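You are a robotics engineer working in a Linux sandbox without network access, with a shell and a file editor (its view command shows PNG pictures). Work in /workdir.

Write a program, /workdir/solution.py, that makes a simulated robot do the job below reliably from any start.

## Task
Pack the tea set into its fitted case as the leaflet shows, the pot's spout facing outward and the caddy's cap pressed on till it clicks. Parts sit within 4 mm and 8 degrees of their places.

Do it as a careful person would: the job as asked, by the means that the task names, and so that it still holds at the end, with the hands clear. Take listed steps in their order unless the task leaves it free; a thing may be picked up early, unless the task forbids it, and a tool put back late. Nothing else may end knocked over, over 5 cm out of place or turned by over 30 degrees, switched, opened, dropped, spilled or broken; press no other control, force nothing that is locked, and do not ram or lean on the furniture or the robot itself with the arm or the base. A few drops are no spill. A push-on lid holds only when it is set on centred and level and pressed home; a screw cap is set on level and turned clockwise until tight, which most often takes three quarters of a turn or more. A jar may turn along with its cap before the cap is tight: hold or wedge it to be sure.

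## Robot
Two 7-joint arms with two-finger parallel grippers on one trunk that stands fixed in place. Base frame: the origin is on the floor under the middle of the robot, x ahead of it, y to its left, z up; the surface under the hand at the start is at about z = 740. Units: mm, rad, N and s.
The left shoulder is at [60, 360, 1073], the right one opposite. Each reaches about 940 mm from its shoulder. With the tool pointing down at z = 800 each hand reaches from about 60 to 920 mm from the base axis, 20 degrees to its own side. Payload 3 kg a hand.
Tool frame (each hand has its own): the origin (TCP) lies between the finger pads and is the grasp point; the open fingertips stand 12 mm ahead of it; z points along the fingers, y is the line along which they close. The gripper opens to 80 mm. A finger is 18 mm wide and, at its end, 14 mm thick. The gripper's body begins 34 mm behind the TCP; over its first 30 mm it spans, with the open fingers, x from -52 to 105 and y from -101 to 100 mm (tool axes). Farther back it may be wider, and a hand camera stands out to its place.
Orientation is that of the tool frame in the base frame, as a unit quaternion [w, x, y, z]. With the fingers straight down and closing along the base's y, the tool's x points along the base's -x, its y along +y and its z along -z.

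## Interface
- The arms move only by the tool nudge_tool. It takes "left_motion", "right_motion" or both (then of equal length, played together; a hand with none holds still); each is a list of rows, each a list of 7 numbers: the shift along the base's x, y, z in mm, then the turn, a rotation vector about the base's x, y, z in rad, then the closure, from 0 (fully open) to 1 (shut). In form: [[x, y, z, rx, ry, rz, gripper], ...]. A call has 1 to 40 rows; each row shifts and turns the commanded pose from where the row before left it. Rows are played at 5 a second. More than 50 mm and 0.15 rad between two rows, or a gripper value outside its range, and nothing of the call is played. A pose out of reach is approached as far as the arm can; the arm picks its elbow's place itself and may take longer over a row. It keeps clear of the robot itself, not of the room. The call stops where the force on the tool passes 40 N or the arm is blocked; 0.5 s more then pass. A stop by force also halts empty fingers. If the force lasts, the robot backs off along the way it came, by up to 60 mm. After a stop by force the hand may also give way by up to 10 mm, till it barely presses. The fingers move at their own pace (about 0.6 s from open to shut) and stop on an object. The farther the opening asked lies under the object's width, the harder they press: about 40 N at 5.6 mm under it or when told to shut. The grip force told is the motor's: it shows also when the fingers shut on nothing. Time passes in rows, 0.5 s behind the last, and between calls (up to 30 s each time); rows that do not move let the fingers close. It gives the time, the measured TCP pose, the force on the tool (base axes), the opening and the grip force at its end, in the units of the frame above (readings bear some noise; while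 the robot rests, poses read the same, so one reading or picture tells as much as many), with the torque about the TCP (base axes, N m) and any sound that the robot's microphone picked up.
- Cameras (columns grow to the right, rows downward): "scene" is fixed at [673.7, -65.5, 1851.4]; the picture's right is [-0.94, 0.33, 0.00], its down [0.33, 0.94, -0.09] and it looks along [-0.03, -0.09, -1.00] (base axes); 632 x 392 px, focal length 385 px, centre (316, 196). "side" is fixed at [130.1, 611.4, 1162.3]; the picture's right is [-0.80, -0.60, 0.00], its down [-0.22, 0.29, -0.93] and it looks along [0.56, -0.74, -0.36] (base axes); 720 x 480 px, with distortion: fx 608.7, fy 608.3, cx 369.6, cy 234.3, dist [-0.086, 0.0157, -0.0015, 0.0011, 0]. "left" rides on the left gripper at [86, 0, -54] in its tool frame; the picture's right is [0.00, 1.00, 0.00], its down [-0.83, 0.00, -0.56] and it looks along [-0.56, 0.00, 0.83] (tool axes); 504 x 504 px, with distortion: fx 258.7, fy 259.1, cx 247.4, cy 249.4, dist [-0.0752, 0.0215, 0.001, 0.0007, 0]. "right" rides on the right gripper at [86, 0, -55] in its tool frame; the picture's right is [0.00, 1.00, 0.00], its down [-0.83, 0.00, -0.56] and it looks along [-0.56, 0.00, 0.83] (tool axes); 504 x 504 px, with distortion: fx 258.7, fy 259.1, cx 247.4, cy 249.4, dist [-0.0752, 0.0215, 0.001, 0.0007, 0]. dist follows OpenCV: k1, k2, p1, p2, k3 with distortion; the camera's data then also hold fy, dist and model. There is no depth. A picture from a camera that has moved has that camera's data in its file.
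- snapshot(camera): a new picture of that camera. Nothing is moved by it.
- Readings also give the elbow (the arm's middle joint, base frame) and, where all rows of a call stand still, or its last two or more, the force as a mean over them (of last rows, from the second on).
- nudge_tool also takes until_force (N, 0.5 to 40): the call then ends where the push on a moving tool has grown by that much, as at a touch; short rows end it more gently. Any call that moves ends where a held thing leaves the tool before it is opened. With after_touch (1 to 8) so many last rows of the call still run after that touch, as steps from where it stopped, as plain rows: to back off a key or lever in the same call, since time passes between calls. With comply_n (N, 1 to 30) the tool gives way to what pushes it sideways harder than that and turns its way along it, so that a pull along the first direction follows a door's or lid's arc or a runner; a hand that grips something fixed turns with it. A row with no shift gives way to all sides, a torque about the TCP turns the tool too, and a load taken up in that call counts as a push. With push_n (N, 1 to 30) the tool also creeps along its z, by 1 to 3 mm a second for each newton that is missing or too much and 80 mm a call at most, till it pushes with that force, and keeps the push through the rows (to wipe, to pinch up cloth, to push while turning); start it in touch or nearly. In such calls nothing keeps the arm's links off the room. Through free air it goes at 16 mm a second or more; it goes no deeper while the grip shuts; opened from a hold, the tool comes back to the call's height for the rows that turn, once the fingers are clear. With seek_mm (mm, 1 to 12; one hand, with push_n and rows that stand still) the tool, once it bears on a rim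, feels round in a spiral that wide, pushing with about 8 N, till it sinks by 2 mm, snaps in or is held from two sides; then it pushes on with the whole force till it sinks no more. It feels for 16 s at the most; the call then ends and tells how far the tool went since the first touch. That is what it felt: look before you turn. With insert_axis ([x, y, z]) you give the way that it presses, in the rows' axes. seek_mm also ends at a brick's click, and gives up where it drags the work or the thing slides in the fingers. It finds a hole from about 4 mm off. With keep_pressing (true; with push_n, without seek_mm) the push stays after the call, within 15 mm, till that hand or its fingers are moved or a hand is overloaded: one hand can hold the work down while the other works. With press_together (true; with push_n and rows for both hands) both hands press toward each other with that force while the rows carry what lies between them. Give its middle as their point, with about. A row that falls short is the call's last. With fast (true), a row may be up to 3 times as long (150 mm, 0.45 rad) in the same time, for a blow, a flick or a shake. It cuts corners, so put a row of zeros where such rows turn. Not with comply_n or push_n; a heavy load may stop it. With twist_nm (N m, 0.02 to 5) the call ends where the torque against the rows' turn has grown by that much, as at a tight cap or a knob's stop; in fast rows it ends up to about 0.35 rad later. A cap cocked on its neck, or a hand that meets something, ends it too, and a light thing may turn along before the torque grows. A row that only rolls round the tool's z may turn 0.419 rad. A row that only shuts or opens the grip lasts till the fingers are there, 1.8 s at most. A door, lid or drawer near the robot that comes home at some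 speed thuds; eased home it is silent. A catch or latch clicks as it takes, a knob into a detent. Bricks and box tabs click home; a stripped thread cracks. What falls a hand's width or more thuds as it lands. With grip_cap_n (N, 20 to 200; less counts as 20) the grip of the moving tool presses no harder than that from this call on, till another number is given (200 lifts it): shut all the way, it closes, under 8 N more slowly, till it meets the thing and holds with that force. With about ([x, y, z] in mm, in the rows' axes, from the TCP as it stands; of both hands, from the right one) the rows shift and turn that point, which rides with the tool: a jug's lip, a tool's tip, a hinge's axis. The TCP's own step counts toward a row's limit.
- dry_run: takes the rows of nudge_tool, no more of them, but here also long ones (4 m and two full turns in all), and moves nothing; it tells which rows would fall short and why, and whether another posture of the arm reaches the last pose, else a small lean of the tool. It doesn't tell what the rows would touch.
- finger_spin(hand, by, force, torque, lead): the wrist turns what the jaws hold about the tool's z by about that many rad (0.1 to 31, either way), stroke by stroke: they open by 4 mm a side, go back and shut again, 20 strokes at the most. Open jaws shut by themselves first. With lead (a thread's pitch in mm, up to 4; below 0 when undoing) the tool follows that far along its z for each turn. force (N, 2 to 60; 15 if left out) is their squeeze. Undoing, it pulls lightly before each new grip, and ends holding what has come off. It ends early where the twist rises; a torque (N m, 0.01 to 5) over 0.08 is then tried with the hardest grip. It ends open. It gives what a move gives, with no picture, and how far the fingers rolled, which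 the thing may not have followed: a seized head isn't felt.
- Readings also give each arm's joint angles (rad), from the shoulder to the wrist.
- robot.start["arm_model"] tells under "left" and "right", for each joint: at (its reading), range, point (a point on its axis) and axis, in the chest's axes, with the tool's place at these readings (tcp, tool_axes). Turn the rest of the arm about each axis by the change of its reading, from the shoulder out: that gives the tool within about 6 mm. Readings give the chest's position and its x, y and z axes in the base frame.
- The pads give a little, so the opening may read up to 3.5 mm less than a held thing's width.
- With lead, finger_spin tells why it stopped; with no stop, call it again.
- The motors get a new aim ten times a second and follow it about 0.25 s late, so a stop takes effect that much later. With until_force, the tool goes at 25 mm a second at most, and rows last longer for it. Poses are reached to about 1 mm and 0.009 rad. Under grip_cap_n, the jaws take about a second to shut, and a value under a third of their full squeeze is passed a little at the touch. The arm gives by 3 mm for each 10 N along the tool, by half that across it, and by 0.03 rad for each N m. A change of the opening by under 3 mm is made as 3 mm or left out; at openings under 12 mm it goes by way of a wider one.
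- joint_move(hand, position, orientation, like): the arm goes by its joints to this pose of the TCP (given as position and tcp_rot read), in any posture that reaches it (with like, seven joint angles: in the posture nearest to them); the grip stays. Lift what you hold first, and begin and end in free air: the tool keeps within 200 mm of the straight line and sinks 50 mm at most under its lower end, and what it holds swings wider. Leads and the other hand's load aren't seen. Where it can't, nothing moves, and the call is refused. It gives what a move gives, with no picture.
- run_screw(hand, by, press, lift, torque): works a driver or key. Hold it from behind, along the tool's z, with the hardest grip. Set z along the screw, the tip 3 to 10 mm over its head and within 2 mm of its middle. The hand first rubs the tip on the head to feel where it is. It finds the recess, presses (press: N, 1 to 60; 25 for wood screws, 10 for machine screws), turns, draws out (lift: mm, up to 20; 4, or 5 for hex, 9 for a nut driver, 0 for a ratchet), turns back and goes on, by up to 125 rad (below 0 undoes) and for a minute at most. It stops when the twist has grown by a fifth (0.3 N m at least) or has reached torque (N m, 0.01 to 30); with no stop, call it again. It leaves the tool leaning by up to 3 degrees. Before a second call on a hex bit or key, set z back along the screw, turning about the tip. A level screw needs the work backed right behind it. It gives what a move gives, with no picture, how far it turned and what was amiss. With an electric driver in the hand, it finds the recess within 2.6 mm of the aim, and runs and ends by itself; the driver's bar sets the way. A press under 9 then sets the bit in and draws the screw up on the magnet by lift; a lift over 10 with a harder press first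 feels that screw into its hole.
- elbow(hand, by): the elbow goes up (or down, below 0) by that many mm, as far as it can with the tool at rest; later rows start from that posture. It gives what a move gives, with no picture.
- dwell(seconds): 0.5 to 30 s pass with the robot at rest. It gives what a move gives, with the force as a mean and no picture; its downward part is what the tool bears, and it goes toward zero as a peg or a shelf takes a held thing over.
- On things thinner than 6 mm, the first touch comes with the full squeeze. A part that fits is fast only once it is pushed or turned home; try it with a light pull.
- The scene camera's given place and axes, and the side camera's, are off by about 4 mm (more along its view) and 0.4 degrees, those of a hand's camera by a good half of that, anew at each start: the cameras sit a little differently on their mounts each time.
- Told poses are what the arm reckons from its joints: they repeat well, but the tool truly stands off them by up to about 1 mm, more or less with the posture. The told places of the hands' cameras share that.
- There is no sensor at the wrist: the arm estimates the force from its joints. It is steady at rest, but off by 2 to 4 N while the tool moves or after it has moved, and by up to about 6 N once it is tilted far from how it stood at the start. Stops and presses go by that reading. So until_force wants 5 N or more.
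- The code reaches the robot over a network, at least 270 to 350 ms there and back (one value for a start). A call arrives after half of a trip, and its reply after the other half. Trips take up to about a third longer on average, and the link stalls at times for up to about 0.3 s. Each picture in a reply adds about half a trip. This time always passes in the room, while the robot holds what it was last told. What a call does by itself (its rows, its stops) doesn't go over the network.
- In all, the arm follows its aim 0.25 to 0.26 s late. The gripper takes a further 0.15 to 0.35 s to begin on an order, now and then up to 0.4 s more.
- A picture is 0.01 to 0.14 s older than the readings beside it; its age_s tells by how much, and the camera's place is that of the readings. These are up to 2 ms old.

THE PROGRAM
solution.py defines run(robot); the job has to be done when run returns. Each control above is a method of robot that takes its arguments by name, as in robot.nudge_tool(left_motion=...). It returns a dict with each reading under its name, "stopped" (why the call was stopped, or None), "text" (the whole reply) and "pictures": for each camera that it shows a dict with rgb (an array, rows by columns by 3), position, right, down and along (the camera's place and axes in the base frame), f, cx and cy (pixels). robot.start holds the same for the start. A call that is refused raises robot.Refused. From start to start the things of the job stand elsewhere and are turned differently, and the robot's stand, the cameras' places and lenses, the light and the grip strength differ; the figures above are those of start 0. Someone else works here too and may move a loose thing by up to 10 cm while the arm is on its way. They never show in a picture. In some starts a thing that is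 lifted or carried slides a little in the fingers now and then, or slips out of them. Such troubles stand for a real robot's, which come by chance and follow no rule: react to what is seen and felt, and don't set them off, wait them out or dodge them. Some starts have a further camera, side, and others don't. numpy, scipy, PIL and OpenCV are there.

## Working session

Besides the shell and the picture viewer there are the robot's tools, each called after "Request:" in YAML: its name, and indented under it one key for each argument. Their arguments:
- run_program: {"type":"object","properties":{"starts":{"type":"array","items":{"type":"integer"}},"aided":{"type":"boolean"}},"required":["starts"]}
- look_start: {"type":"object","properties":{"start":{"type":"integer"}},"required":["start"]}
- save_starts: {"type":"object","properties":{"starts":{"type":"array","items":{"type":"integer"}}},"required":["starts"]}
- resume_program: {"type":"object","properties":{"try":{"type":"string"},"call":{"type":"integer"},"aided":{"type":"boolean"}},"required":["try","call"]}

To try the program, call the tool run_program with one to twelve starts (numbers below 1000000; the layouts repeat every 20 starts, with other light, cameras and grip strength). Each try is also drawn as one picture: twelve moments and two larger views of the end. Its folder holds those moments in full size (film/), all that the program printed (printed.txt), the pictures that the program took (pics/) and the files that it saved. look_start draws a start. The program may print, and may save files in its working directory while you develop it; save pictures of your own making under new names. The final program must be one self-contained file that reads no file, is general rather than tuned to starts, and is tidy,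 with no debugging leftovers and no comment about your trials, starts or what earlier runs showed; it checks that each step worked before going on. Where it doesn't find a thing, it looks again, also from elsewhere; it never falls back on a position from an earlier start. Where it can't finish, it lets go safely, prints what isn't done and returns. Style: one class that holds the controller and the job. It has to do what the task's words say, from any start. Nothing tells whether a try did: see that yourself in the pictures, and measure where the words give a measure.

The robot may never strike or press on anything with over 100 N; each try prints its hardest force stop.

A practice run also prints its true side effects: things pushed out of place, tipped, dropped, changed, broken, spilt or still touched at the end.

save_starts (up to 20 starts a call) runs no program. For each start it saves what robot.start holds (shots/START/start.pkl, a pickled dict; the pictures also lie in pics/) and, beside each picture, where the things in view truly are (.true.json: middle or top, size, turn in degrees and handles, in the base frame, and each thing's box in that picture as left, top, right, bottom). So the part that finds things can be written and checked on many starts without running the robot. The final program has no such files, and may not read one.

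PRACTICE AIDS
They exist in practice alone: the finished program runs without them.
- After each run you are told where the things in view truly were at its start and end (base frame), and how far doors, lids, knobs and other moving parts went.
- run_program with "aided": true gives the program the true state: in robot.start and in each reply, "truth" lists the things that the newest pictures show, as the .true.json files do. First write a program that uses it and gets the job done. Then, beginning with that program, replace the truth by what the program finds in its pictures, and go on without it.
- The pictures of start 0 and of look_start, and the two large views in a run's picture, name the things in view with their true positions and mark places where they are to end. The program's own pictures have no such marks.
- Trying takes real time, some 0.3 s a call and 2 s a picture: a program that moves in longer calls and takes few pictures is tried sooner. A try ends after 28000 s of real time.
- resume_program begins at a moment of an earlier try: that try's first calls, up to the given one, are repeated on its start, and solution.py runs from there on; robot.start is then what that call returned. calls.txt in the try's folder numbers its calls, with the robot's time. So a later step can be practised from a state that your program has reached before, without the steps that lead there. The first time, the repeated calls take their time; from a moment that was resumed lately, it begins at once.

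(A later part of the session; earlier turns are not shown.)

Request:
run_program:
  starts: [222,223,224,225,226,227,228,229,230,231,232,233]

```text
start 222: the program ran to its end; ended at 1144 s after 592 calls; force stops 0; side effects: none; picture: runs/049_start222/film.png
truly, at the start (base frame, mm): small clay pot middle [660.0, 245.0, 775.0], turned -82.0 degrees; steel infuser middle [709.0, 369.0, 768.0], turned -139.0 degrees; clay pot lid middle [578.0, 200.0, 761.0], turned -90.0 degrees; pale green serving jug middle [683.0, -223.0, 778.0], turned 92.0 degrees; bamboo sieve middle [585.0, -375.0, 760.0], turned -90.0 degrees; blue tea caddy middle [671.0, -412.0, 779.0], turned -108.0 degrees; pale green tasting cup middle [575.0, 290.0, 767.0], turned -90.0 degrees; pale green tasting cup middle [583.0, 393.0, 767.0], turned 119.0 degrees; pale green tasting cup middle [580.0, -205.0, 767.0], turned -90.0 degrees; pale green tasting cup middle [585.0, -290.0, 767.0], turned -90.0 degrees; square bamboo saucer middle [495.0, 205.0, 753.0], turned -96.0 degrees; square bamboo saucer middle [490.0, 290.0, 753.0], turned -92.0 degrees; square bamboo saucer middle [378.0, 400.0, 744.0], turned 3.0 degrees; square bamboo saucer middle [495.0, -205.0, 753.0], turned -84.0 degrees; bamboo tongs middle [371.0, -355.0, 747.0], turned -79.0 degrees; bamboo pot brush middle [472.0, -330.0, 756.0], turned -90.0 degrees
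truly, at the end (base frame, mm): small clay pot middle [625.0, 75.0, 785.0], turned -89.0 degrees; steel infuser middle [625.0, 76.0, 800.0], turned -130.0 degrees; clay pot lid middle [625.0, 76.0, 824.0], turned -92.0 degrees; pale green serving jug middle [626.0, -29.0, 788.0], turned -90.0 degrees; bamboo sieve middle [625.0, -29.0, 815.0], turned -79.0 degrees; blue tea caddy middle [625.0, -100.0, 789.0], turned -111.0 degrees; pale green tasting cup middle [554.0, 102.0, 777.0], turned -89.0 degrees; pale green tasting cup middle [554.0, 101.0, 787.0], turned 110.0 degrees; pale green tasting cup middle [554.0, 36.0, 777.0], turned -85.0 degrees; pale green tasting cup middle [554.0, 36.0, 787.0], turned -83.0 degrees; square bamboo saucer middle [553.0, -68.0, 779.0], turned 0.0 degrees; square bamboo saucer middle [554.0, -68.0, 771.0], turned -91.0 degrees; square bamboo saucer middle [553.0, -69.0, 787.0], turned 0.0 degrees; square bamboo saucer middle [553.0, -67.0, 763.0], turned -180.0 degrees; bamboo tongs middle [497.0, 68.0, 782.0], turned -90.0 degrees; bamboo pot brush middle [498.0, -70.0, 782.0], turned -90.0 degrees
The tea set is packed.

start 223: the program ran to its end; ended at 1139 s after 613 calls; force stops 0; side effects: none; picture: runs/049_start223/film.png
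truly, at the start (base frame, mm): small clay pot middle [660.0, 195.0, 775.0], turned -82.0 degrees; steel infuser middle [670.0, 325.0, 768.0], turned -90.0 degrees; clay pot lid middle [578.0, 150.0, 761.0], turned -90.0 degrees; pale green serving jug middle [665.0, -255.0, 778.0], turned -90.0 degrees; bamboo sieve middle [652.0, -446.0, 760.0], turned -92.0 degrees; blue tea caddy middle [468.0, -379.0, 779.0], turned -103.0 degrees; pale green tasting cup middle [575.0, 240.0, 767.0], turned -90.0 degrees; pale green tasting cup middle [612.0, 339.0, 767.0], turned 92.0 degrees; pale green tasting cup middle [580.0, -255.0, 767.0], turned -90.0 degrees; pale green tasting cup middle [585.0, -340.0, 767.0], turned -90.0 degrees; square bamboo saucer middle [495.0, 155.0, 753.0], turned -96.0 degrees; square bamboo saucer middle [490.0, 240.0, 753.0], turned -92.0 degrees; square bamboo saucer middle [341.0, 346.0, 744.0], turned 78.0 degrees; square bamboo saucer middle [495.0, -255.0, 753.0], turned -84.0 degrees; bamboo tongs middle [520.0, -527.0, 747.0], turned -15.0 degrees; bamboo pot brush middle [531.0, -380.0, 756.0], turned -93.0 degrees
truly, at the end (base frame, mm): small clay pot middle [626.0, 26.0, 785.0], turned -90.0 degrees; steel infuser middle [626.0, 26.0, 800.0], turned -108.0 degrees; clay pot lid middle [626.0, 26.0, 824.0], turned -90.0 degrees; pale green serving jug middle [624.0, -78.0, 788.0], turned -90.0 degrees; bamboo sieve middle [623.0, -78.0, 815.0], turned -82.0 degrees; blue tea caddy middle [625.0, -151.0, 789.0], turned -95.0 degrees; pale green tasting cup middle [555.0, 52.0, 777.0], turned -81.0 degrees; pale green tasting cup middle [554.0, 53.0, 787.0], turned 97.0 degrees; pale green tasting cup middle [554.0, -13.0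, 777.0], turned -76.0 degrees; pale green tasting cup middle [553.0, -13.0, 787.0], turned -74.0 degrees; square bamboo saucer middle [553.0, -118.0, 763.0], turned -180.0 degrees; square bamboo saucer middle [554.0, -118.0, 771.0], turned -90.0 degrees; square bamboo saucer middle [554.0, -118.0, 787.0], turned 90.0 degrees; square bamboo saucer middle [554.0, -118.0, 779.0], turned 180.0 degrees; bamboo tongs middle [499.0, 18.0, 782.0], turned -93.0 degrees; bamboo pot brush middle [497.0, -121.0, 782.0], turned -90.0 degrees
The tea set is packed.

start 224: the program ran to its end; ended at 2331 s after 1141 calls; force stops 0; side effects: none; picture: runs/049_start224/film.png
truly, at the start (base frame, mm): small clay pot middle [710.0, 145.0, 775.0], turned -82.0 degrees; steel infuser middle [739.0, 292.0, 768.0], turned 103.0 degrees; clay pot lid middle [628.0, 100.0, 761.0], turned -90.0 degrees; pale green serving jug middle [715.0, -305.0, 778.0], turned -90.0 degrees; bamboo sieve middle [635.0, -475.0, 760.0], turned -90.0 degrees; blue tea caddy middle [716.0, -538.0, 775.0], turned -72.0 degrees; pale green tasting cup middle [625.0, 190.0, 767.0], turned -90.0 degrees; pale green tasting cup middle [635.0, 313.0, 767.0], turned 111.0 degrees; pale green tasting cup middle [630.0, -305.0, 767.0], turned -90.0 degrees; pale green tasting cup middle [580.0, -376.0, 767.0], turned 177.0 degrees; square bamboo saucer middle [545.0, 105.0, 753.0], turned -96.0 degrees; square bamboo saucer middle [349.0, 259.0, 744.0], turned 166.0 degrees; square bamboo saucer middle [545.0, 275.0, 753.0], turned -88.0 degrees; square bamboo saucer middle [545.0, -305.0, 753.0], turned -84.0 degrees; bamboo tongs middle [595.0, -602.0, 747.0], turned 142.0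 degrees; bamboo pot brush middle [522.0, -430.0, 756.0], turned -90.0 degrees
truly, at the end (base frame, mm): small clay pot middle [674.0, -25.0, 785.0], turned -89.0 degrees; steel infuser middle [674.0, -24.0, 800.0], turned 103.0 degrees; clay pot lid middle [674.0, -25.0, 824.0], turned -88.0 degrees; pale green serving jug middle [676.0, -128.0, 788.0], turned -90.0 degrees; bamboo sieve middle [675.0, -127.0, 815.0], turned -99.0 degrees; blue tea caddy middle [675.0, -199.0, 789.0], turned -75.0 degrees; pale green tasting cup middle [604.0, 1.0, 777.0], turned -83.0 degrees; pale green tasting cup middle [605.0, 1.0, 787.0], turned 112.0 degrees; pale green tasting cup middle [604.0, -64.0, 777.0], turned -101.0 degrees; pale green tasting cup middle [604.0, -65.0, 787.0], turned -172.0 degrees; square bamboo saucer middle [603.0, -168.0, 763.0], turned 180.0 degrees; square bamboo saucer middle [604.0, -168.0, 779.0], turned 90.0 degrees; square bamboo saucer middle [603.0, -169.0, 771.0], turned -90.0 degrees; square bamboo saucer middle [601.0, -178.0, 791.0], turned -171.0 degrees; bamboo tongs middle [595.0, -602.0, 747.0], turned 142.0 degrees; bamboo pot brush middle [522.0, -430.0, 756.0], turned -90.0 degrees
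Setback: the saucer slipped out of the fingers.
Setback: the saucer is not where it was.
Setback: the saucer is not where it was.
Setback: the saucer has shifted between the fingers.
Setback: the saucer is not where it was.
Setback: the saucer is not where it was.
Setback: the saucer is not where it was.
Setback: the saucer is not where it was.
Setback: the saucer is not where it was.
Setback: the saucer is not where it was.
Setback: the saucer was not gripped.
Setback: the saucer is not where it was.
Setback: the saucer is not where it was.
Setback: the saucer is not where it was.
Not packed: saucer, tongs, brush.

start 225: the program ran to its end; ended at 1260 s after 647 calls; force stops 0; side effects: none; picture: runs/049_start225/film.png
truly, at the start (base frame, mm): small clay pot middle [681.0, 255.0, 775.0], turned -158.0 degrees; steel infuser middle [677.0, 342.0, 768.0], turned -116.0 degrees; clay pot lid middle [578.0, 200.0, 761.0], turned -90.0 degrees; pale green serving jug middle [665.0, -205.0, 778.0], turned -90.0 degrees; bamboo sieve middle [576.0, -432.0, 756.0], turned -51.0 degrees; blue tea caddy middle [727.0, -423.0, 775.0], turned 134.0 degrees; pale green tasting cup middle [575.0, 290.0, 767.0], turned -90.0 degrees; pale green tasting cup middle [584.0, 416.0, 767.0], turned 37.0 degrees; pale green tasting cup middle [580.0, -205.0, 767.0], turned -90.0 degrees; pale green tasting cup middle [585.0, -290.0, 767.0], turned -90.0 degrees; square bamboo saucer middle [495.0, 205.0, 753.0], turned -96.0 degrees; square bamboo saucer middle [336.0, 380.0, 744.0], turned 145.0 degrees; square bamboo saucer middle [495.0, 375.0, 753.0], turned -88.0 degrees; square bamboo saucer middle [495.0, -205.0, 753.0], turned -84.0 degrees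; bamboo tongs middle [515.0, -331.0, 756.0], turned -90.0 degrees; bamboo pot brush middle [472.0, -330.0, 756.0], turned -90.0 degrees
truly, at the end (base frame, mm): small clay pot middle [625.0, 75.0, 785.0], turned -90.0 degrees; steel infuser middle [625.0, 76.0, 800.0], turned -111.0 degrees; clay pot lid middle [625.0, 76.0, 824.0], turned -92.0 degrees; pale green serving jug middle [625.0, -28.0, 788.0], turned -91.0 degrees; bamboo sieve middle [625.0, -28.0, 815.0], turned -46.0 degrees; blue tea caddy middle [626.0, -100.0, 789.0], turned -165.0 degrees; pale green tasting cup middle [554.0, 103.0, 777.0], turned -87.0 degrees; pale green tasting cup middle [554.0, 103.0, 787.0], turned 27.0 degrees; pale green tasting cup middle [553.0, 37.0, 777.0], turned -92.0 degrees; pale green tasting cup middle [553.0, 37.0, 787.0], turned -82.0 degrees; square bamboo saucer middle [553.0, -68.0, 779.0], turned 0.0 degrees; square bamboo saucer middle [553.0, -68.0, 787.0], turned 90.0 degrees; square bamboo saucer middle [554.0, -68.0, 763.0], turned -90.0 degrees; square bamboo saucer middle [554.0, -69.0, 771.0], turned -180.0 degrees; bamboo tongs middle [497.0, 68.0, 782.0], turned -90.0 degrees; bamboo pot brush middle [497.0, -69.0, 782.0], turned -90.0 degrees
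Setback: the jug is not where it was.
The tea set is packed.

start 226: the program ran to its end; ended at 1437 s after 726 calls; force stops 0; side effects: none; picture: runs/049_start226/film.png
truly, at the start (base frame, mm): small clay pot middle [680.0, 178.0, 775.0], turned -25.0 degrees; steel infuser middle [743.0, 282.0, 759.0], turned -123.0 degrees; clay pot lid middle [578.0, 100.0, 761.0], turned -90.0 degrees; pale green serving jug middle [665.0, -305.0, 778.0], turned -90.0 degrees; bamboo sieve middle [606.0, -509.0, 760.0], turned -95.0 degrees; blue tea caddy middle [682.0, -510.0, 779.0], turned -161.0 degrees; pale green tasting cup middle [575.0, 190.0, 767.0], turned -90.0 degrees; pale green tasting cup middle [598.0, 355.0, 759.0], turned 169.0 degrees; pale green tasting cup middle [580.0, -305.0, 767.0], turned -90.0 degrees; pale green tasting cup middle [585.0, -390.0, 767.0], turned -90.0 degrees; square bamboo saucer middle [495.0, 105.0, 753.0], turned -96.0 degrees; square bamboo saucer middle [334.0, 291.0, 744.0], turned 57.0 degrees; square bamboo saucer middle [501.0, 290.0, 753.0], turned -6.0 degrees; square bamboo saucer middle [495.0, -305.0, 753.0], turned -84.0 degrees; bamboo tongs middle [515.0, -431.0, 756.0], turned -90.0 degrees; bamboo pot brush middle [472.0, -430.0, 756.0], turned -90.0 degrees
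truly, at the end (base frame, mm): small clay pot middle [625.0, -25.0, 785.0], turned -90.0 degrees; steel infuser middle [625.0, -25.0, 800.0], turned -120.0 degrees; clay pot lid middle [625.0, -26.0, 824.0], turned -89.0 degrees; pale green serving jug middle [625.0, -128.0, 788.0], turned -90.0 degrees; bamboo sieve middle [624.0, -128.0, 815.0], turned -86.0 degrees; blue tea caddy middle [624.0, -200.0, 789.0], turned -168.0 degrees; pale green tasting cup middle [554.0, 1.0, 777.0], turned -90.0 degrees; pale green tasting cup middle [553.0, -64.0, 787.0], turned 10.0 degrees; pale green tasting cup middle [554.0, -64.0, 777.0], turned -88.0 degrees; pale green tasting cup middle [553.0, 1.0, 787.0], turned -71.0 degrees; square bamboo saucer middle [554.0, -168.0, 779.0], turned -180.0 degrees; square bamboo saucer middle [554.0, -168.0, 771.0], turned 0.0 degrees; square bamboo saucer middle [554.0, -169.0, 787.0], turned -180.0 degrees; square bamboo saucer middle [554.0, -168.0, 763.0], turned 180.0 degrees; bamboo tongs middle [498.0, -32.0, 782.0], turned -92.0 degrees; bamboo pot brush middle [497.0, -171.0, 782.0], turned -90.0 degrees
Setback: the left arm has no room to come down.
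The tea set is packed.

start 227: the program ran to its end; ended at 1194 s after 627 calls; force stops 0; side effects: none; picture: runs/049_start227/film.png
truly, at the start (base frame, mm): small clay pot middle [678.0, 174.0, 775.0], turned 81.0 degrees; steel infuser middle [682.0, 405.0, 759.0], turned 10.0 degrees; clay pot lid middle [578.0, 150.0, 761.0], turned -90.0 degrees; pale green serving jug middle [665.0, -255.0, 778.0], turned -90.0 degrees; bamboo sieve middle [585.0, -425.0, 760.0], turned -90.0 degrees; blue tea caddy middle [670.0, -425.0, 779.0], turned -90.0 degrees; pale green tasting cup middle [575.0, 240.0, 767.0], turned -90.0 degrees; pale green tasting cup middle [585.0, 325.0, 767.0], turned -90.0 degrees; pale green tasting cup middle [580.0, -255.0, 767.0], turned -90.0 degrees; pale green tasting cup middle [585.0, -340.0, 767.0], turned -90.0 degrees; square bamboo saucer middle [495.0, 155.0, 753.0], turned -96.0 degrees; square bamboo saucer middle [490.0, 240.0, 753.0], turned -92.0 degrees; square bamboo saucer middle [469.0, 348.0, 753.0], turned 137.0 degrees; square bamboo saucer middle [495.0, -255.0, 753.0], turned -84.0 degrees; bamboo tongs middle [515.0, -381.0, 756.0], turned -90.0 degrees; bamboo pot brush middle [472.0, -380.0, 756.0], turned -90.0 degrees
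truly, at the end (base frame, mm): small clay pot middle [625.0, 25.0, 785.0], turned -90.0 degrees; steel infuser middle [625.0, 25.0, 800.0], turned 46.0 degrees; clay pot lid middle [624.0, 26.0, 824.0], turned -90.0 degrees; pale green serving jug middle [625.0, -77.0, 788.0], turned -89.0 degrees; bamboo sieve middle [626.0, -77.0, 815.0], turned -92.0 degrees; blue tea caddy middle [624.0, -151.0, 789.0], turned -89.0 degrees; pale green tasting cup middle [554.0, 51.0, 777.0], turned -91.0 degrees; pale green tasting cup middle [554.0, 51.0, 787.0], turned -90.0 degrees; pale green tasting cup middle [554.0, -14.0, 777.0], turned -81.0 degrees; pale green tasting cup middle [553.0, -14.0, 787.0], turned -85.0 degrees; square bamboo saucer middle [554.0, -119.0, 771.0], turned -180.0 degrees; square bamboo saucer middle [554.0, -118.0, 787.0], turned -90.0 degrees; square bamboo saucer middle [554.0, -119.0, 779.0], turned 180.0 degrees; square bamboo saucer middle [554.0, -118.0, 763.0], turned 180.0 degrees; bamboo tongs middle [498.0, 17.0, 782.0], turned -89.0 degrees; bamboo pot brush middle [497.0, -119.0, 782.0], turned -90.0 degrees
The tea set is packed.

start 228: the program ran to its end; ended at 1151 s after 607 calls; force stops 0; side effects: none; picture: runs/049_start228/film.png
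truly, at the start (base frame, mm): small clay pot middle [750.0, 253.0, 775.0], turned 69.0 degrees; steel infuser middle [734.0, 387.0, 768.0], turned 124.0 degrees; clay pot lid middle [628.0, 200.0, 761.0], turned -90.0 degrees; pale green serving jug middle [715.0, -205.0, 778.0], turned -90.0 degrees; bamboo sieve middle [635.0, -375.0, 760.0], turned -90.0 degrees; blue tea caddy middle [740.0, -391.0, 779.0], turned -69.0 degrees; pale green tasting cup middle [625.0, 290.0, 767.0], turned -90.0 degrees; pale green tasting cup middle [635.0, 375.0, 767.0], turned -90.0 degrees; pale green tasting cup middle [630.0, -205.0, 767.0], turned -90.0 degrees; pale green tasting cup middle [635.0, -290.0, 767.0], turned -90.0 degrees; square bamboo saucer middle [545.0, 205.0, 753.0], turned -96.0 degrees; square bamboo saucer middle [540.0, 290.0, 753.0], turned -92.0 degrees; square bamboo saucer middle [511.0, 391.0, 753.0], turned -104.0 degrees; square bamboo saucer middle [545.0, -205.0, 753.0], turned -84.0 degrees; bamboo tongs middle [561.0, -451.0, 753.0], turned 94.0 degrees; bamboo pot brush middle [522.0, -330.0, 756.0], turned -90.0 degrees
truly, at the end (base frame, mm): small clay pot middle [676.0, 75.0, 785.0], turned -90.0 degrees; steel infuser middle [675.0, 75.0, 800.0], turned 120.0 degrees; clay pot lid middle [675.0, 74.0, 824.0], turned -92.0 degrees; pale green serving jug middle [676.0, -28.0, 788.0], turned -90.0 degrees; bamboo sieve middle [676.0, -27.0, 815.0], turned -90.0 degrees; blue tea caddy middle [674.0, -100.0, 789.0], turned -58.0 degrees; pale green tasting cup middle [604.0, 102.0, 777.0], turned -102.0 degrees; pale green tasting cup middle [605.0, 36.0, 777.0], turned -109.0 degrees; pale green tasting cup middle [605.0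, 102.0, 787.0], turned -96.0 degrees; pale green tasting cup middle [605.0, 36.0, 787.0], turned -91.0 degrees; square bamboo saucer middle [603.0, -68.0, 787.0], turned 0.0 degrees; square bamboo saucer middle [603.0, -68.0, 779.0], turned -90.0 degrees; square bamboo saucer middle [603.0, -68.0, 763.0], turned -90.0 degrees; square bamboo saucer middle [603.0, -68.0, 771.0], turned -180.0 degrees; bamboo tongs middle [546.0, 68.0, 782.0], turned -89.0 degrees; bamboo pot brush middle [548.0, -69.0, 782.0], turned -89.0 degrees
The tea set is packed.

start 229: the program ran to its end; ended at 2385 s after 1067 calls; force stops 0; side effects: none; picture: runs/049_start229/film.png
truly, at the start (base frame, mm): small clay pot middle [769.0, 127.0, 775.0], turned 179.0 degrees; steel infuser middle [805.0, 219.0, 768.0], turned -18.0 degrees; clay pot lid middle [678.0, 50.0, 761.0], turned -90.0 degrees; pale green serving jug middle [765.0, -355.0, 778.0], turned -90.0 degrees; bamboo sieve middle [706.0, -529.0, 760.0], turned -91.0 degrees; blue tea caddy middle [790.0, -587.0, 775.0], turned -30.0 degrees; pale green tasting cup middle [675.0, 140.0, 767.0], turned -90.0 degrees; pale green tasting cup middle [731.0, 226.0, 767.0], turned -173.0 degrees; pale green tasting cup middle [680.0, -355.0, 767.0], turned -90.0 degrees; pale green tasting cup middle [685.0, -440.0, 767.0], turned -90.0 degrees; square bamboo saucer middle [595.0, 55.0, 753.0], turned -96.0 degrees; square bamboo saucer middle [590.0, 140.0, 753.0], turned -92.0 degrees; square bamboo saucer middle [573.0, 265.0, 753.0], turned -38.0 degrees; square bamboo saucer middle [595.0, -355.0, 753.0], turned -84.0 degrees; bamboo tongs middle [490.0, -560.0, 747.0], turned 148.0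 degrees; bamboo pot brush middle [572.0, -480.0, 756.0], turned -90.0 degrees
truly, at the end (base frame, mm): small clay pot middle [725.0, -75.0, 785.0], turned -91.0 degrees; steel infuser middle [725.0, -74.0, 800.0], turned -26.0 degrees; clay pot lid middle [725.0, -73.0, 824.0], turned -92.0 degrees; pale green serving jug middle [724.0, -178.0, 788.0], turned -93.0 degrees; bamboo sieve middle [724.0, -178.0, 815.0], turned -99.0 degrees; blue tea caddy middle [725.0, -250.0, 789.0], turned -42.0 degrees; pale green tasting cup middle [654.0, -49.0, 787.0], turned -88.0 degrees; pale green tasting cup middle [654.0, -115.0, 787.0], turned -175.0 degrees; pale green tasting cup middle [654.0, -115.0, 777.0], turned -89.0 degrees; pale green tasting cup middle [654.0, -48.0, 777.0], turned -85.0 degrees; square bamboo saucer middle [653.0, -218.0, 787.0], turned -180.0 degrees; square bamboo saucer middle [654.0, -219.0, 779.0], turned -180.0 degrees; square bamboo saucer middle [653.0, -218.0, 771.0], turned -90.0 degrees; square bamboo saucer middle [654.0, -218.0, 763.0], turned 179.0 degrees; bamboo tongs middle [462.0, -348.0, 747.0], turned 0.0 degrees; bamboo pot brush middle [572.0, -480.0, 756.0], turned -90.0 degrees
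Setback: the tongs slipped out of the fingers.
Setback: the tongs was not gripped.
Not packed: tongs, brush.

start 230: the program ran to its end; ended at 1483 s after 745 calls; force stops 0; side effects: none; picture: runs/049_start230/film.png
truly, at the start (base frame, mm): small clay pot middle [660.0, 295.0, 775.0], turned -82.0 degrees; steel infuser middle [746.0, 444.0, 759.0], turned 88.0 degrees; clay pot lid middle [578.0, 250.0, 761.0], turned -90.0 degrees; pale green serving jug middle [665.0, -155.0, 778.0], turned -90.0 degrees; bamboo sieve middle [599.0, -358.0, 760.0], turned -166.0 degrees; blue tea caddy middle [670.0, -325.0, 779.0], turned -90.0 degrees; pale green tasting cup middle [575.0, 340.0, 767.0], turned -90.0 degrees; pale green tasting cup middle [576.0, 450.0, 767.0], turned 152.0 degrees; pale green tasting cup middle [580.0, -155.0, 767.0], turned -90.0 degrees; pale green tasting cup middle [603.0, -234.0, 767.0], turned -2.0 degrees; square bamboo saucer middle [495.0, 255.0, 753.0], turned -96.0 degrees; square bamboo saucer middle [490.0, 340.0, 753.0], turned -92.0 degrees; square bamboo saucer middle [428.0, 434.0, 749.0], turned 71.0 degrees; square bamboo saucer middle [495.0, -155.0, 753.0], turned -84.0 degrees; bamboo tongs middle [515.0, -281.0, 756.0], turned -90.0 degrees; bamboo pot brush middle [472.0, -280.0, 756.0], turned -90.0 degrees
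truly, at the end (base frame, mm): small clay pot middle [625.0, 126.0, 785.0], turned -90.0 degrees; steel infuser middle [625.0, 127.0, 800.0], turned 0.0 degrees; clay pot lid middle [625.0, 126.0, 824.0], turned -92.0 degrees; pale green serving jug middle [626.0, 22.0, 788.0], turned -90.0 degrees; bamboo sieve middle [626.0, 22.0, 815.0], turned 172.0 degrees; blue tea caddy middle [626.0, -49.0, 789.0], turned -80.0 degrees; pale green tasting cup middle [555.0, 152.0, 777.0], turned -95.0 degrees; pale green tasting cup middle [555.0, 152.0, 787.0], turned 139.0 degrees; pale green tasting cup middle [554.0, 85.0, 777.0], turned -81.0 degrees; pale green tasting cup middle [554.0, 86.0, 787.0], turned 1.0 degrees; square bamboo saucer middle [554.0, -17.0, 779.0], turned 0.0 degrees; square bamboo saucer middle [553.0, -18.0, 763.0], turned -90.0 degrees; square bamboo saucer middle [554.0, -17.0, 787.0], turned 90.0 degrees; square bamboo saucer middle [553.0, -19.0, 771.0], turned -180.0 degrees; bamboo tongs middle [497.0, 118.0, 782.0], turned -91.0 degrees; bamboo pot brush middle [498.0, -20.0, 782.0], turned -89.0 degrees
The sieve no longer sits right.
Setback: the sieve does not sit right.
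The sieve no longer sits right.
Setback: the sieve does not sit right.
The tea set is packed.

start 231: the program ran to its end; ended at 1147 s after 618 calls; force stops 0; side effects: none; picture: runs/049_start231/film.png
truly, at the start (base frame, mm): small clay pot middle [685.0, 184.0, 775.0], turned 75.0 degrees; steel infuser middle [699.0, 303.0, 768.0], turned 175.0 degrees; clay pot lid middle [578.0, 150.0, 761.0], turned -90.0 degrees; pale green serving jug middle [679.0, -243.0, 778.0], turned -77.0 degrees; bamboo sieve middle [585.0, -425.0, 760.0], turned -90.0 degrees; blue tea caddy middle [670.0, -425.0, 779.0], turned -90.0 degrees; pale green tasting cup middle [575.0, 240.0, 767.0], turned -90.0 degrees; pale green tasting cup middle [613.0, 342.0, 767.0], turned -5.0 degrees; pale green tasting cup middle [580.0, -255.0, 767.0], turned -90.0 degrees; pale green tasting cup middle [585.0, -340.0, 767.0], turned -90.0 degrees; square bamboo saucer middle [495.0, 155.0, 753.0], turned -96.0 degrees; square bamboo saucer middle [490.0, 240.0, 753.0], turned -92.0 degrees; square bamboo saucer middle [521.0, 324.0, 753.0], turned 127.0 degrees; square bamboo saucer middle [495.0, -255.0, 753.0], turned -84.0 degrees; bamboo tongs middle [515.0, -381.0, 756.0], turned -90.0 degrees; bamboo pot brush middle [472.0, -380.0, 756.0], turned -90.0 degrees
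truly, at the end (base frame, mm): small clay pot middle [625.0, 25.0, 785.0], turned -90.0 degrees; steel infuser middle [625.0, 25.0, 800.0], turned 170.0 degrees; clay pot lid middle [625.0, 25.0, 824.0], turned -88.0 degrees; pale green serving jug middle [625.0, -78.0, 788.0], turned -90.0 degrees; bamboo sieve middle [626.0, -78.0, 815.0], turned -92.0 degrees; blue tea caddy middle [624.0, -151.0, 789.0], turned -89.0 degrees; pale green tasting cup middle [555.0, 52.0, 777.0], turned -97.0 degrees; pale green tasting cup middle [554.0, 53.0, 787.0], turned 1.0 degrees; pale green tasting cup middle [553.0, -14.0, 777.0], turned -82.0 degrees; pale green tasting cup middle [553.0, -15.0, 787.0], turned -78.0 degrees; square bamboo saucer middle [553.0, -118.0, 771.0], turned -180.0 degrees; square bamboo saucer middle [554.0, -118.0, 787.0], turned -91.0 degrees; square bamboo saucer middle [554.0, -118.0, 779.0], turned -180.0 degrees; square bamboo saucer middle [554.0, -118.0, 763.0], turned 180.0 degrees; bamboo tongs middle [498.0, 19.0, 782.0], turned -90.0 degrees; bamboo pot brush middle [497.0, -119.0, 782.0], turned -90.0 degrees
Setback: the jug is not where it was.
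The tea set is packed.

start 232: the program ran to its end; ended at 1173 s after 618 calls; force stops 0; side effects: none; picture: runs/049_start232/film.png
truly, at the start (base frame, mm): small clay pot middle [728.0, 126.0, 775.0], turned 69.0 degrees; steel infuser middle [739.0, 230.0, 768.0], turned 50.0 degrees; clay pot lid middle [628.0, 100.0, 761.0], turned -90.0 degrees; pale green serving jug middle [715.0, -305.0, 778.0], turned -90.0 degrees; bamboo sieve middle [660.0, -501.0, 760.0], turned 16.0 degrees; blue tea caddy middle [740.0, -450.0, 779.0], turned 176.0 degrees; pale green tasting cup middle [625.0, 190.0, 767.0], turned -90.0 degrees; pale green tasting cup middle [635.0, 275.0, 767.0], turned -90.0 degrees; pale green tasting cup middle [630.0, -305.0, 767.0], turned -90.0 degrees; pale green tasting cup middle [594.0, -408.0, 767.0], turned 157.0 degrees; square bamboo saucer middle [545.0, 105.0, 753.0], turned -96.0 degrees; square bamboo saucer middle [540.0, 190.0, 753.0], turned -92.0 degrees; square bamboo saucer middle [506.0, 312.0, 753.0], turned 152.0 degrees; square bamboo saucer middle [545.0, -305.0, 753.0], turned -84.0 degrees; bamboo tongs middle [401.0, -482.0, 747.0], turned 116.0 degrees; bamboo pot brush middle [522.0, -430.0, 756.0], turned -90.0 degrees
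truly, at the end (base frame, mm): small clay pot middle [675.0, -25.0, 785.0], turned -90.0 degrees; steel infuser middle [676.0, -25.0, 800.0], turned 45.0 degrees; clay pot lid middle [676.0, -25.0, 824.0], turned -90.0 degrees; pale green serving jug middle [675.0, -128.0, 788.0], turned -89.0 degrees; bamboo sieve middle [675.0, -128.0, 815.0], turned 15.0 degrees; blue tea caddy middle [675.0, -201.0, 789.0], turned -172.0 degrees; pale green tasting cup middle [604.0, 2.0, 777.0], turned -91.0 degrees; pale green tasting cup middle [604.0, 1.0, 787.0], turned -92.0 degrees; pale green tasting cup middle [604.0, -64.0, 777.0], turned -85.0 degrees; pale green tasting cup middle [603.0, -64.0, 787.0], turned 166.0 degrees; square bamboo saucer middle [604.0, -169.0, 763.0], turned 180.0 degrees; square bamboo saucer middle [603.0, -168.0, 779.0], turned -180.0 degrees; square bamboo saucer middle [604.0, -168.0, 787.0], turned -180.0 degrees; square bamboo saucer middle [603.0, -168.0, 771.0], turned -180.0 degrees; bamboo tongs middle [546.0, -32.0, 782.0], turned -90.0 degrees; bamboo pot brush middle [547.0, -169.0, 782.0], turned -90.0 degrees
Setback: the saucer slipped out of the fingers.
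The tea set is packed.

start 233: the program ran to its end; ended at 1211 s after 636 calls; force stops 0; side effects: none; picture: runs/049_start233/film.png
truly, at the start (base frame, mm): small clay pot middle [660.0, 145.0, 775.0], turned -82.0 degrees; steel infuser middle [744.0, 241.0, 759.0], turned 54.0 degrees; clay pot lid middle [578.0, 100.0, 761.0], turned -90.0 degrees; pale green serving jug middle [678.0, -288.0, 778.0], turned -6.0 degrees; bamboo sieve middle [600.0, -495.0, 760.0], turned -161.0 degrees; blue tea caddy middle [709.0, -483.0, 779.0], turned 96.0 degrees; pale green tasting cup middle [575.0, 190.0, 767.0], turned -90.0 degrees; pale green tasting cup middle [604.0, 299.0, 767.0], turned -108.0 degrees; pale green tasting cup middle [580.0, -305.0, 767.0], turned -90.0 degrees; pale green tasting cup middle [585.0, -390.0, 767.0], turned -90.0 degrees; square bamboo saucer middle [495.0, 105.0, 753.0], turned -96.0 degrees; square bamboo saucer middle [490.0, 190.0, 753.0], turned -92.0 degrees; square bamboo saucer middle [508.0, 299.0, 753.0], turned 57.0 degrees; square bamboo saucer middle [495.0, -305.0, 753.0], turned -84.0 degrees; bamboo tongs middle [370.0, -471.0, 747.0], turned -131.0 degrees; bamboo pot brush middle [472.0, -430.0, 756.0], turned -90.0 degrees
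truly, at the end (base frame, mm): small clay pot middle [625.0, -25.0, 785.0], turned -90.0 degrees; steel infuser middle [625.0, -24.0, 800.0], turned 48.0 degrees; clay pot lid middle [625.0, -24.0, 824.0], turned -89.0 degrees; pale green serving jug middle [625.0, -129.0, 788.0], turned -89.0 degrees; bamboo sieve middle [626.0, -129.0, 815.0], turned -157.0 degrees; blue tea caddy middle [625.0, -200.0, 789.0], turned 99.0 degrees; pale green tasting cup middle [554.0, 2.0, 777.0], turned -91.0 degrees; pale green tasting cup middle [555.0, 1.0, 787.0], turned -109.0 degrees; pale green tasting cup middle [554.0, -64.0, 777.0], turned -82.0 degrees; pale green tasting cup middle [553.0, -65.0, 787.0], turned -90.0 degrees; square bamboo saucer middle [553.0, -168.0, 763.0], turned 180.0 degrees; square bamboo saucer middle [554.0, -168.0, 779.0], turned 180.0 degrees; square bamboo saucer middle [553.0, -168.0, 787.0], turned 89.0 degrees; square bamboo saucer middle [554.0, -168.0, 771.0], turned -180.0 degrees; bamboo tongs middle [497.0, -32.0, 782.0], turned -90.0 degrees; bamboo pot brush middle [497.0, -170.0, 782.0], turned -90.0 degrees
The tea set is packed.
```

```bash
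cd /workdir && cmp solution.py final_049.py && echo same; cat dev/rl.py; ls dev; cat src/dev.py
```

```text
same
import sys, pickle; sys.path.insert(0, '/workdir/dev')
import numpy as np, cv2
src = ''.join(open(f'/workdir/src/p{i}.py').read() for i in range(1, 6))
exec(src)
np.set_printoptions(precision=1, suppress=True, linewidth=200)
def shots(run): return pickle.load(open(f'/workdir/runs/{run}/shots.pkl', 'rb'))
def V(s):
    pic = {**s['pic'], 'rgb': cv2.imdecode(s['pic']['rgb'], 1)}
    v = make_view(pic, s['tool'], s['camera'], s['gap'], s['foam']); v.raw = pic['rgb']; return v
def B(s): return Record(**s['bench'])
def P(s): return [Record(kind=k, frame=f) for k, f in s['parts']]
def pf(f): return '%s t%.1f y%.0f' % (f[:3, 3], tilt_of(f), np.degrees(np.arctan2(f[1, 0], f[0, 0])))
def draw(s, extra=(), known=True, zoom=1, crop=None, gain=1.0):
    v = V(s); img = cv2.resize(np.clip(v.raw[..., ::-1] * gain, 0, 255).astype(np.uint8), None, fx=zoom, fy=zoom, interpolation=cv2.INTER_CUBIC)
    items = [(SHAPES[k], f, (0, 255, 0)) for k, f in s['parts']] if known else []
    if known and s['load']: items.append((SHAPES[s['load'][0]], s['tool'] @ s['load'][1], (255, 255, 0)))
    items += [(SHAPES[k] if isinstance(k, str) else k, f, (255, 0, 255)) for k, f in extra]
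    for sh, f, c in items:
        n, w = edges_in_sight(v, sh, f, ())
        for p in project(v, carry(f, sh.points[n])): cv2.circle(img, tuple(np.rint((p + .5) * zoom - .5).astype(int).tolist()), 0 if zoom < 2 else 1, c, -1)
    if crop is not None:
        c = np.rint(project(v, np.array(crop[0], float)) * zoom).astype(int); h = int(crop[1] * zoom)
        img = cv2.copyMakeBorder(img, h, h, h, h, 0); c = np.clip(c, 0, 504 * zoom).astype(int); img = img[c[1]:c[1] + 2 * h, c[0]:c[0] + 2 * h]
    return img
def mosaic(imgs, cols=3, name='a', labels=None):
    imgs = [i.copy() for i in imgs]
    for i, l in zip(imgs, labels or []): cv2.putText(i, str(l), (4, 16), 0, 0.55, (0, 255, 255), 2)
    while len(imgs) % cols: imgs.append(imgs[0] * 0)
    cv2.imwrite(f'/workdir/view/{name}.jpg', np.vstack([np.hstack(imgs[i:i + cols]) for i in range(0, len(imgs), cols)]), [1, 88])
def track(S, name):
    last = None
    for i, s in enumerate(S):
        T = [(t['centre'], t['tilt']) for t in s['truth'] or [] if t['name'].endswith(name)]
        if T and T != last: print('  #%d t%.0f call %d' % (i, s['t'], s['call']), T); last = T
SRC.py
base.py
c1.py
c2.py
cache24.pkl
cache25.pkl
cache26.pkl
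cache27.pkl
cache28.pkl
cache29.pkl
cache30.pkl
cache34.pkl
cal.py
cal1.pkl
cal1.py
cal2.py
cal3.py
cam.py
col.pkl
core.py
data.py
ed.py
ends.py
endtilt.py
exp4.py
f138.py
f70.py
f75.py
falsealarm.py
flip.py
found.py
found26.pkl
found29.pkl
ft.py
ft2.py
hops.py
lineup.py
lineup2.py
lip.py
lip2.py
lip3.py
lip4.py
m.py
m2.py
o1
o2
pot.py
pot2.py
pot3.py
potviews.pkl
press_head.py
pv.py
r4.sh
refit.py
reg.py
reg2.py
replay_inplace.py
rl.py
slips.py
slips2.py
sum.sh
sv.py
t1.py
t10.py
t2.py
t3.py
t4.py
t5.py
t6.py
t7.py
t8.py
t9.py
t_relay.py
tab.py
tilt.pkl
tilt.py


# ==== dev only
import pickle, time, traceback, builtins, sys
np.set_printoptions(precision=1, suppress=True, linewidth=200)
LOG = open('log.txt', 'w'); SHOTS = []; STATE = Record(me=None, truth=None, calls=0)
def note(*a): builtins.print('%6.1f' % (STATE.me.reading['time_s'] if STATE.me else 0), *a, file=LOG, flush=True)
def print(*a):
    note('PRINT', *a)
    if 'packed' in a[0]: builtins.print(*a)
def tw(t): return t * [1, 1, 1, 57.3, 57.3, 57.3]
def pf(f): return '%s t%.1f y%.0f' % (f[:3, 3], tilt_of(f), np.degrees(np.arctan2(f[1, 0], f[0, 0])))
class Spy:
    def __init__(s, r): s.r = r; s.start = r.start; s.Refused = r.Refused
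    def __getattr__(s, name):
        def call(**k):
            out = getattr(s.r, name)(**k); STATE.calls += 1
            if out.get('truth'): STATE.truth = out['truth']
            if name == 'dry_run' and 'short' in out['text']: note('   dry', out['text'][:150])
            if name in ('nudge_tool', 'dwell'):
                h = 'left' if 'left_motion' in k else 'right'
                extra = [l for l in out['text'].split('\n') if l and not l.startswith(('left_', 'right_', 'chest', 'time_s', 'truth')) and 'joints allow' not in l and 'stops so far' not in l]
                if out['stopped'] or extra: note('   stop', STATE.calls, h, out['stopped'], out[h + '_position'], out[h + '_wrist_force'], 'gap', out[h + '_finger_gap'], [e[:160] for e in extra if str(out['stopped'])[:20] not in e])
            return out
        return call
def truth_of(kind, frame):
    if not STATE.truth: return ''
    m = carry(frame, SHAPES[kind].middle * Z); T = [t for t in STATE.truth if t['name'].endswith(kind)]
    if not T: return ''
    t = min(T, key=lambda t: np.linalg.norm(m - t['centre'])); return '| truth d%s t%s y%s' % (m - t['centre'], t['tilt'], t['yaw'])
def wrap(name, after=None, before=None):
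    f = getattr(TeaSetPacker, name)
    def g(self, *a, **k):
        STATE.me = self
        if before: before(self, *a)
        r = f(self, *a, **k)
        if after: after(self, r, *a)
        return r
    setattr(TeaSetPacker, name, g)
def keep(self, v, hand, pic):
    SHOTS.append(dict(pic={**pic, 'rgb': cv2.imencode('.png', pic['rgb'])[1]}, tool=v.tool, camera=v.camera, gap=self.gap(hand), foam=v.foam, t=self.reading['time_s'], hand=hand, call=STATE.calls,
        parts=[(p.kind, p.frame) for p in self.parts()], load=self.load and (self.load.kind, self.load.grip), bench=self.bench and dict(vars(self.bench)), packed=len(self.packed), truth=STATE.truth))
    v.n = len(SHOTS) - 1
wrap('view_of', keep)
wrap('search_table', lambda s, r, v: note('found', ' '.join('%s%.2f' % (p.kind[:3], p.support.score) for p in s.loose if hasattr(p, 'support')), 'missing', s.missing()))
wrap('search_near', lambda s, r, p: note('  near', p, '#%d' % (len(SHOTS) - 1), s.missing()))
wrap('press', lambda s, r, h: note('  pressed', s.clicked, s.reading[h + '_wrist_force']))
wrap('find_missing', lambda s, r: note('refound', [(p.kind, pf(p.frame), round(float(p.support.score), 2), truth_of(p.kind, p.frame)) for p in s.loose[-1:] if hasattr(p, 'support')], s.missing()))
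wrap('choose', lambda s, p, *a: p and note('plan', len(s.packed), p.part.kind, p.hand, 'direct' if p.direct else 'RELAY %s' % p.goal[:3, 3], 'c%.1f' % p.cost, 'lean %.0f %.0f' % (angle_between(p.pick[:3, 2], -Z), angle_between(p.place[:3, 2], -Z)), 'tilt %.0f %.0f' % (tilt_of(p.part.frame), tilt_of(p.goal)), 'w%.0f' % p.grip.width, 'open %.0f' % p.opening, 'head %.0f %.0f' % (heading_of(p.hand, p.pick)[0], heading_of(p.hand, p.place)[0]), 'call', STATE.calls))
wrap('set_fingers', lambda s, r, h, o: o == 0 and note('  gap', s.gap(h)))
wrap('study', lambda s, r, p, v: note('  study #%d' % v[-1].n, r, pf(p.frame), 's%(score).2f e%(edges).2f' % vars(support(SHAPES[p.kind], p.frame, v[-1:], s.blockers(p))), truth_of(p.kind, p.frame)))
def b_load(s, v): STATE.grip = s.load.grip
wrap('track_load', lambda s, r, v: note('  load #%d' % v.n, tw(twist_between(STATE.grip, s.load.grip)), 'e%.2f' % support(SHAPES[s.load.kind], v.tool @ s.load.grip, [v]).edges, 'gap', s.gap(s.load.hand), 'err', tw(twist_between(v.tool, s.tool_for(s.goal())))), b_load)
wrap('arm_room', lambda s, r, h, k: note('  armroom %.0f sink %.0f' % (r, k), np.degrees(s.reading[h + '_joint angles'])))
wrap('tipping', lambda s, r: note('  tipping', 57.3 * r))
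def b_case(s, v): STATE.case = s.bench.case
wrap('track_case', lambda s, r, v: v and note('  case #%d' % v[0].n, r, tw(twist_between(STATE.case, s.bench.case))), b_case)
wrap('let_go', None, lambda s, p: note('  release', tw(twist_between(s.tool_for(s.goal()), s.tool(s.load.hand))), s.reading[s.load.hand + '_wrist_force'], 'call', STATE.calls))
wrap('in_place', lambda s, r, n, p, v: v and note('  inplace #%d' % v[0].n, n, r.shown, r.right, 'e%.2f c%.2f s%.2f mm%.0f' % (r.seen.edges, r.seen.colour, r.seen.score, r.seen.seen), pf(inverse(s.bench.case) @ r.frame)))
wrap('finish_step', lambda s, r, h, p, v: note('PACKED', len(s.packed), p.kind, pf(inverse(s.bench.case) @ p.frame), truth_of(p.kind, p.frame), 'cpu %.0f' % time.process_time()))
_lip = lip_turn
def lip_turn(view, jug):
    a = _lip(view, jug); note('  LIP #%d %.1f yaw %.1f' % (view.n, a, a + np.degrees(np.arctan2(jug[1, 0], jug[0, 0]))), truth_of('jug', jug)); return a
STATES = {}
class Enough(Exception): pass
def b_advance(s):
    if len(STATES) >= STOP: raise Enough
    STATES[STATE.calls] = pickle.dumps({k: v for k, v in vars(s).items() if k not in ('robot', 'reading')}); note('-- attempt at call', STATE.calls, *[np.rint(np.degrees(s.reading[h + '_joint angles'])).astype(int) for h in SIDES])
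wrap('advance', None, b_advance)
_travel = TeaSetPacker.travel
def stress_travel(self, hand, target):
    key = self.due()
    if self.load and STRESS and key not in STATE.stressed and np.linalg.norm((target - self.tool(hand))[:2, 3]) > 60:
        STATE.stressed.add(key)
        if STATE.rng.random() < STRESS and self.load.kind in STRESS_KINDS:
            poses = route(hand, self.tool(hand), target, self.boxes(hand), self.cloud(), self.bench, 30)
            rows = self.rows(hand, poses)[-40:] if len(poses) <= 40 else None
            if rows:
                k = max(int(len(rows) * STATE.rng.uniform(0.3, 1.0)) - 2, 1)
                for r in rows[k:]: r[6] = float(1 - min(self.gap(hand) + 12, 80) / 80)
                self.reading = self.robot.nudge_tool(**{hand + '_motion': rows[:k + 4] + [[0] * 6 + [rows[-1][6]]] * 2})
                note('DROP', self.load.kind, self.tool(hand)[:3, 3], 'row', k, 'of', len(rows), 'case', carry(inverse(self.bench.case), self.tool(hand)[:3, 3]))
                self.check_load('left the tool')
    return _travel(self, hand, target)
TeaSetPacker.travel = stress_travel
def run(robot):
    STATE.stressed = set(); STATE.rng = np.random.default_rng(int(abs(robot.start['left_position'][0]) * 10))
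    try:
        if robot.start['time_s'] > 1:
            me = TeaSetPacker.__new__(TeaSetPacker); me.robot, me.reading = Spy(robot), robot.start
            vars(me).update(dict(doubts=[], misses=[], handled=True, offset={h: np.zeros(3) for h in SIDES}), **pickle.loads(RESUME)); STATE.calls = RESUME_CALL; STATE.stressed.add(me.due())
        else:
            me = TeaSetPacker(Spy(robot))
        me.run()
    except Enough:
        pass
    except BaseException:
        note(traceback.format_exc()); raise
    finally:
        pickle.dump(SHOTS, open('shots.pkl', 'wb')); pickle.dump(STATES, open('states.pkl', 'wb'))
```

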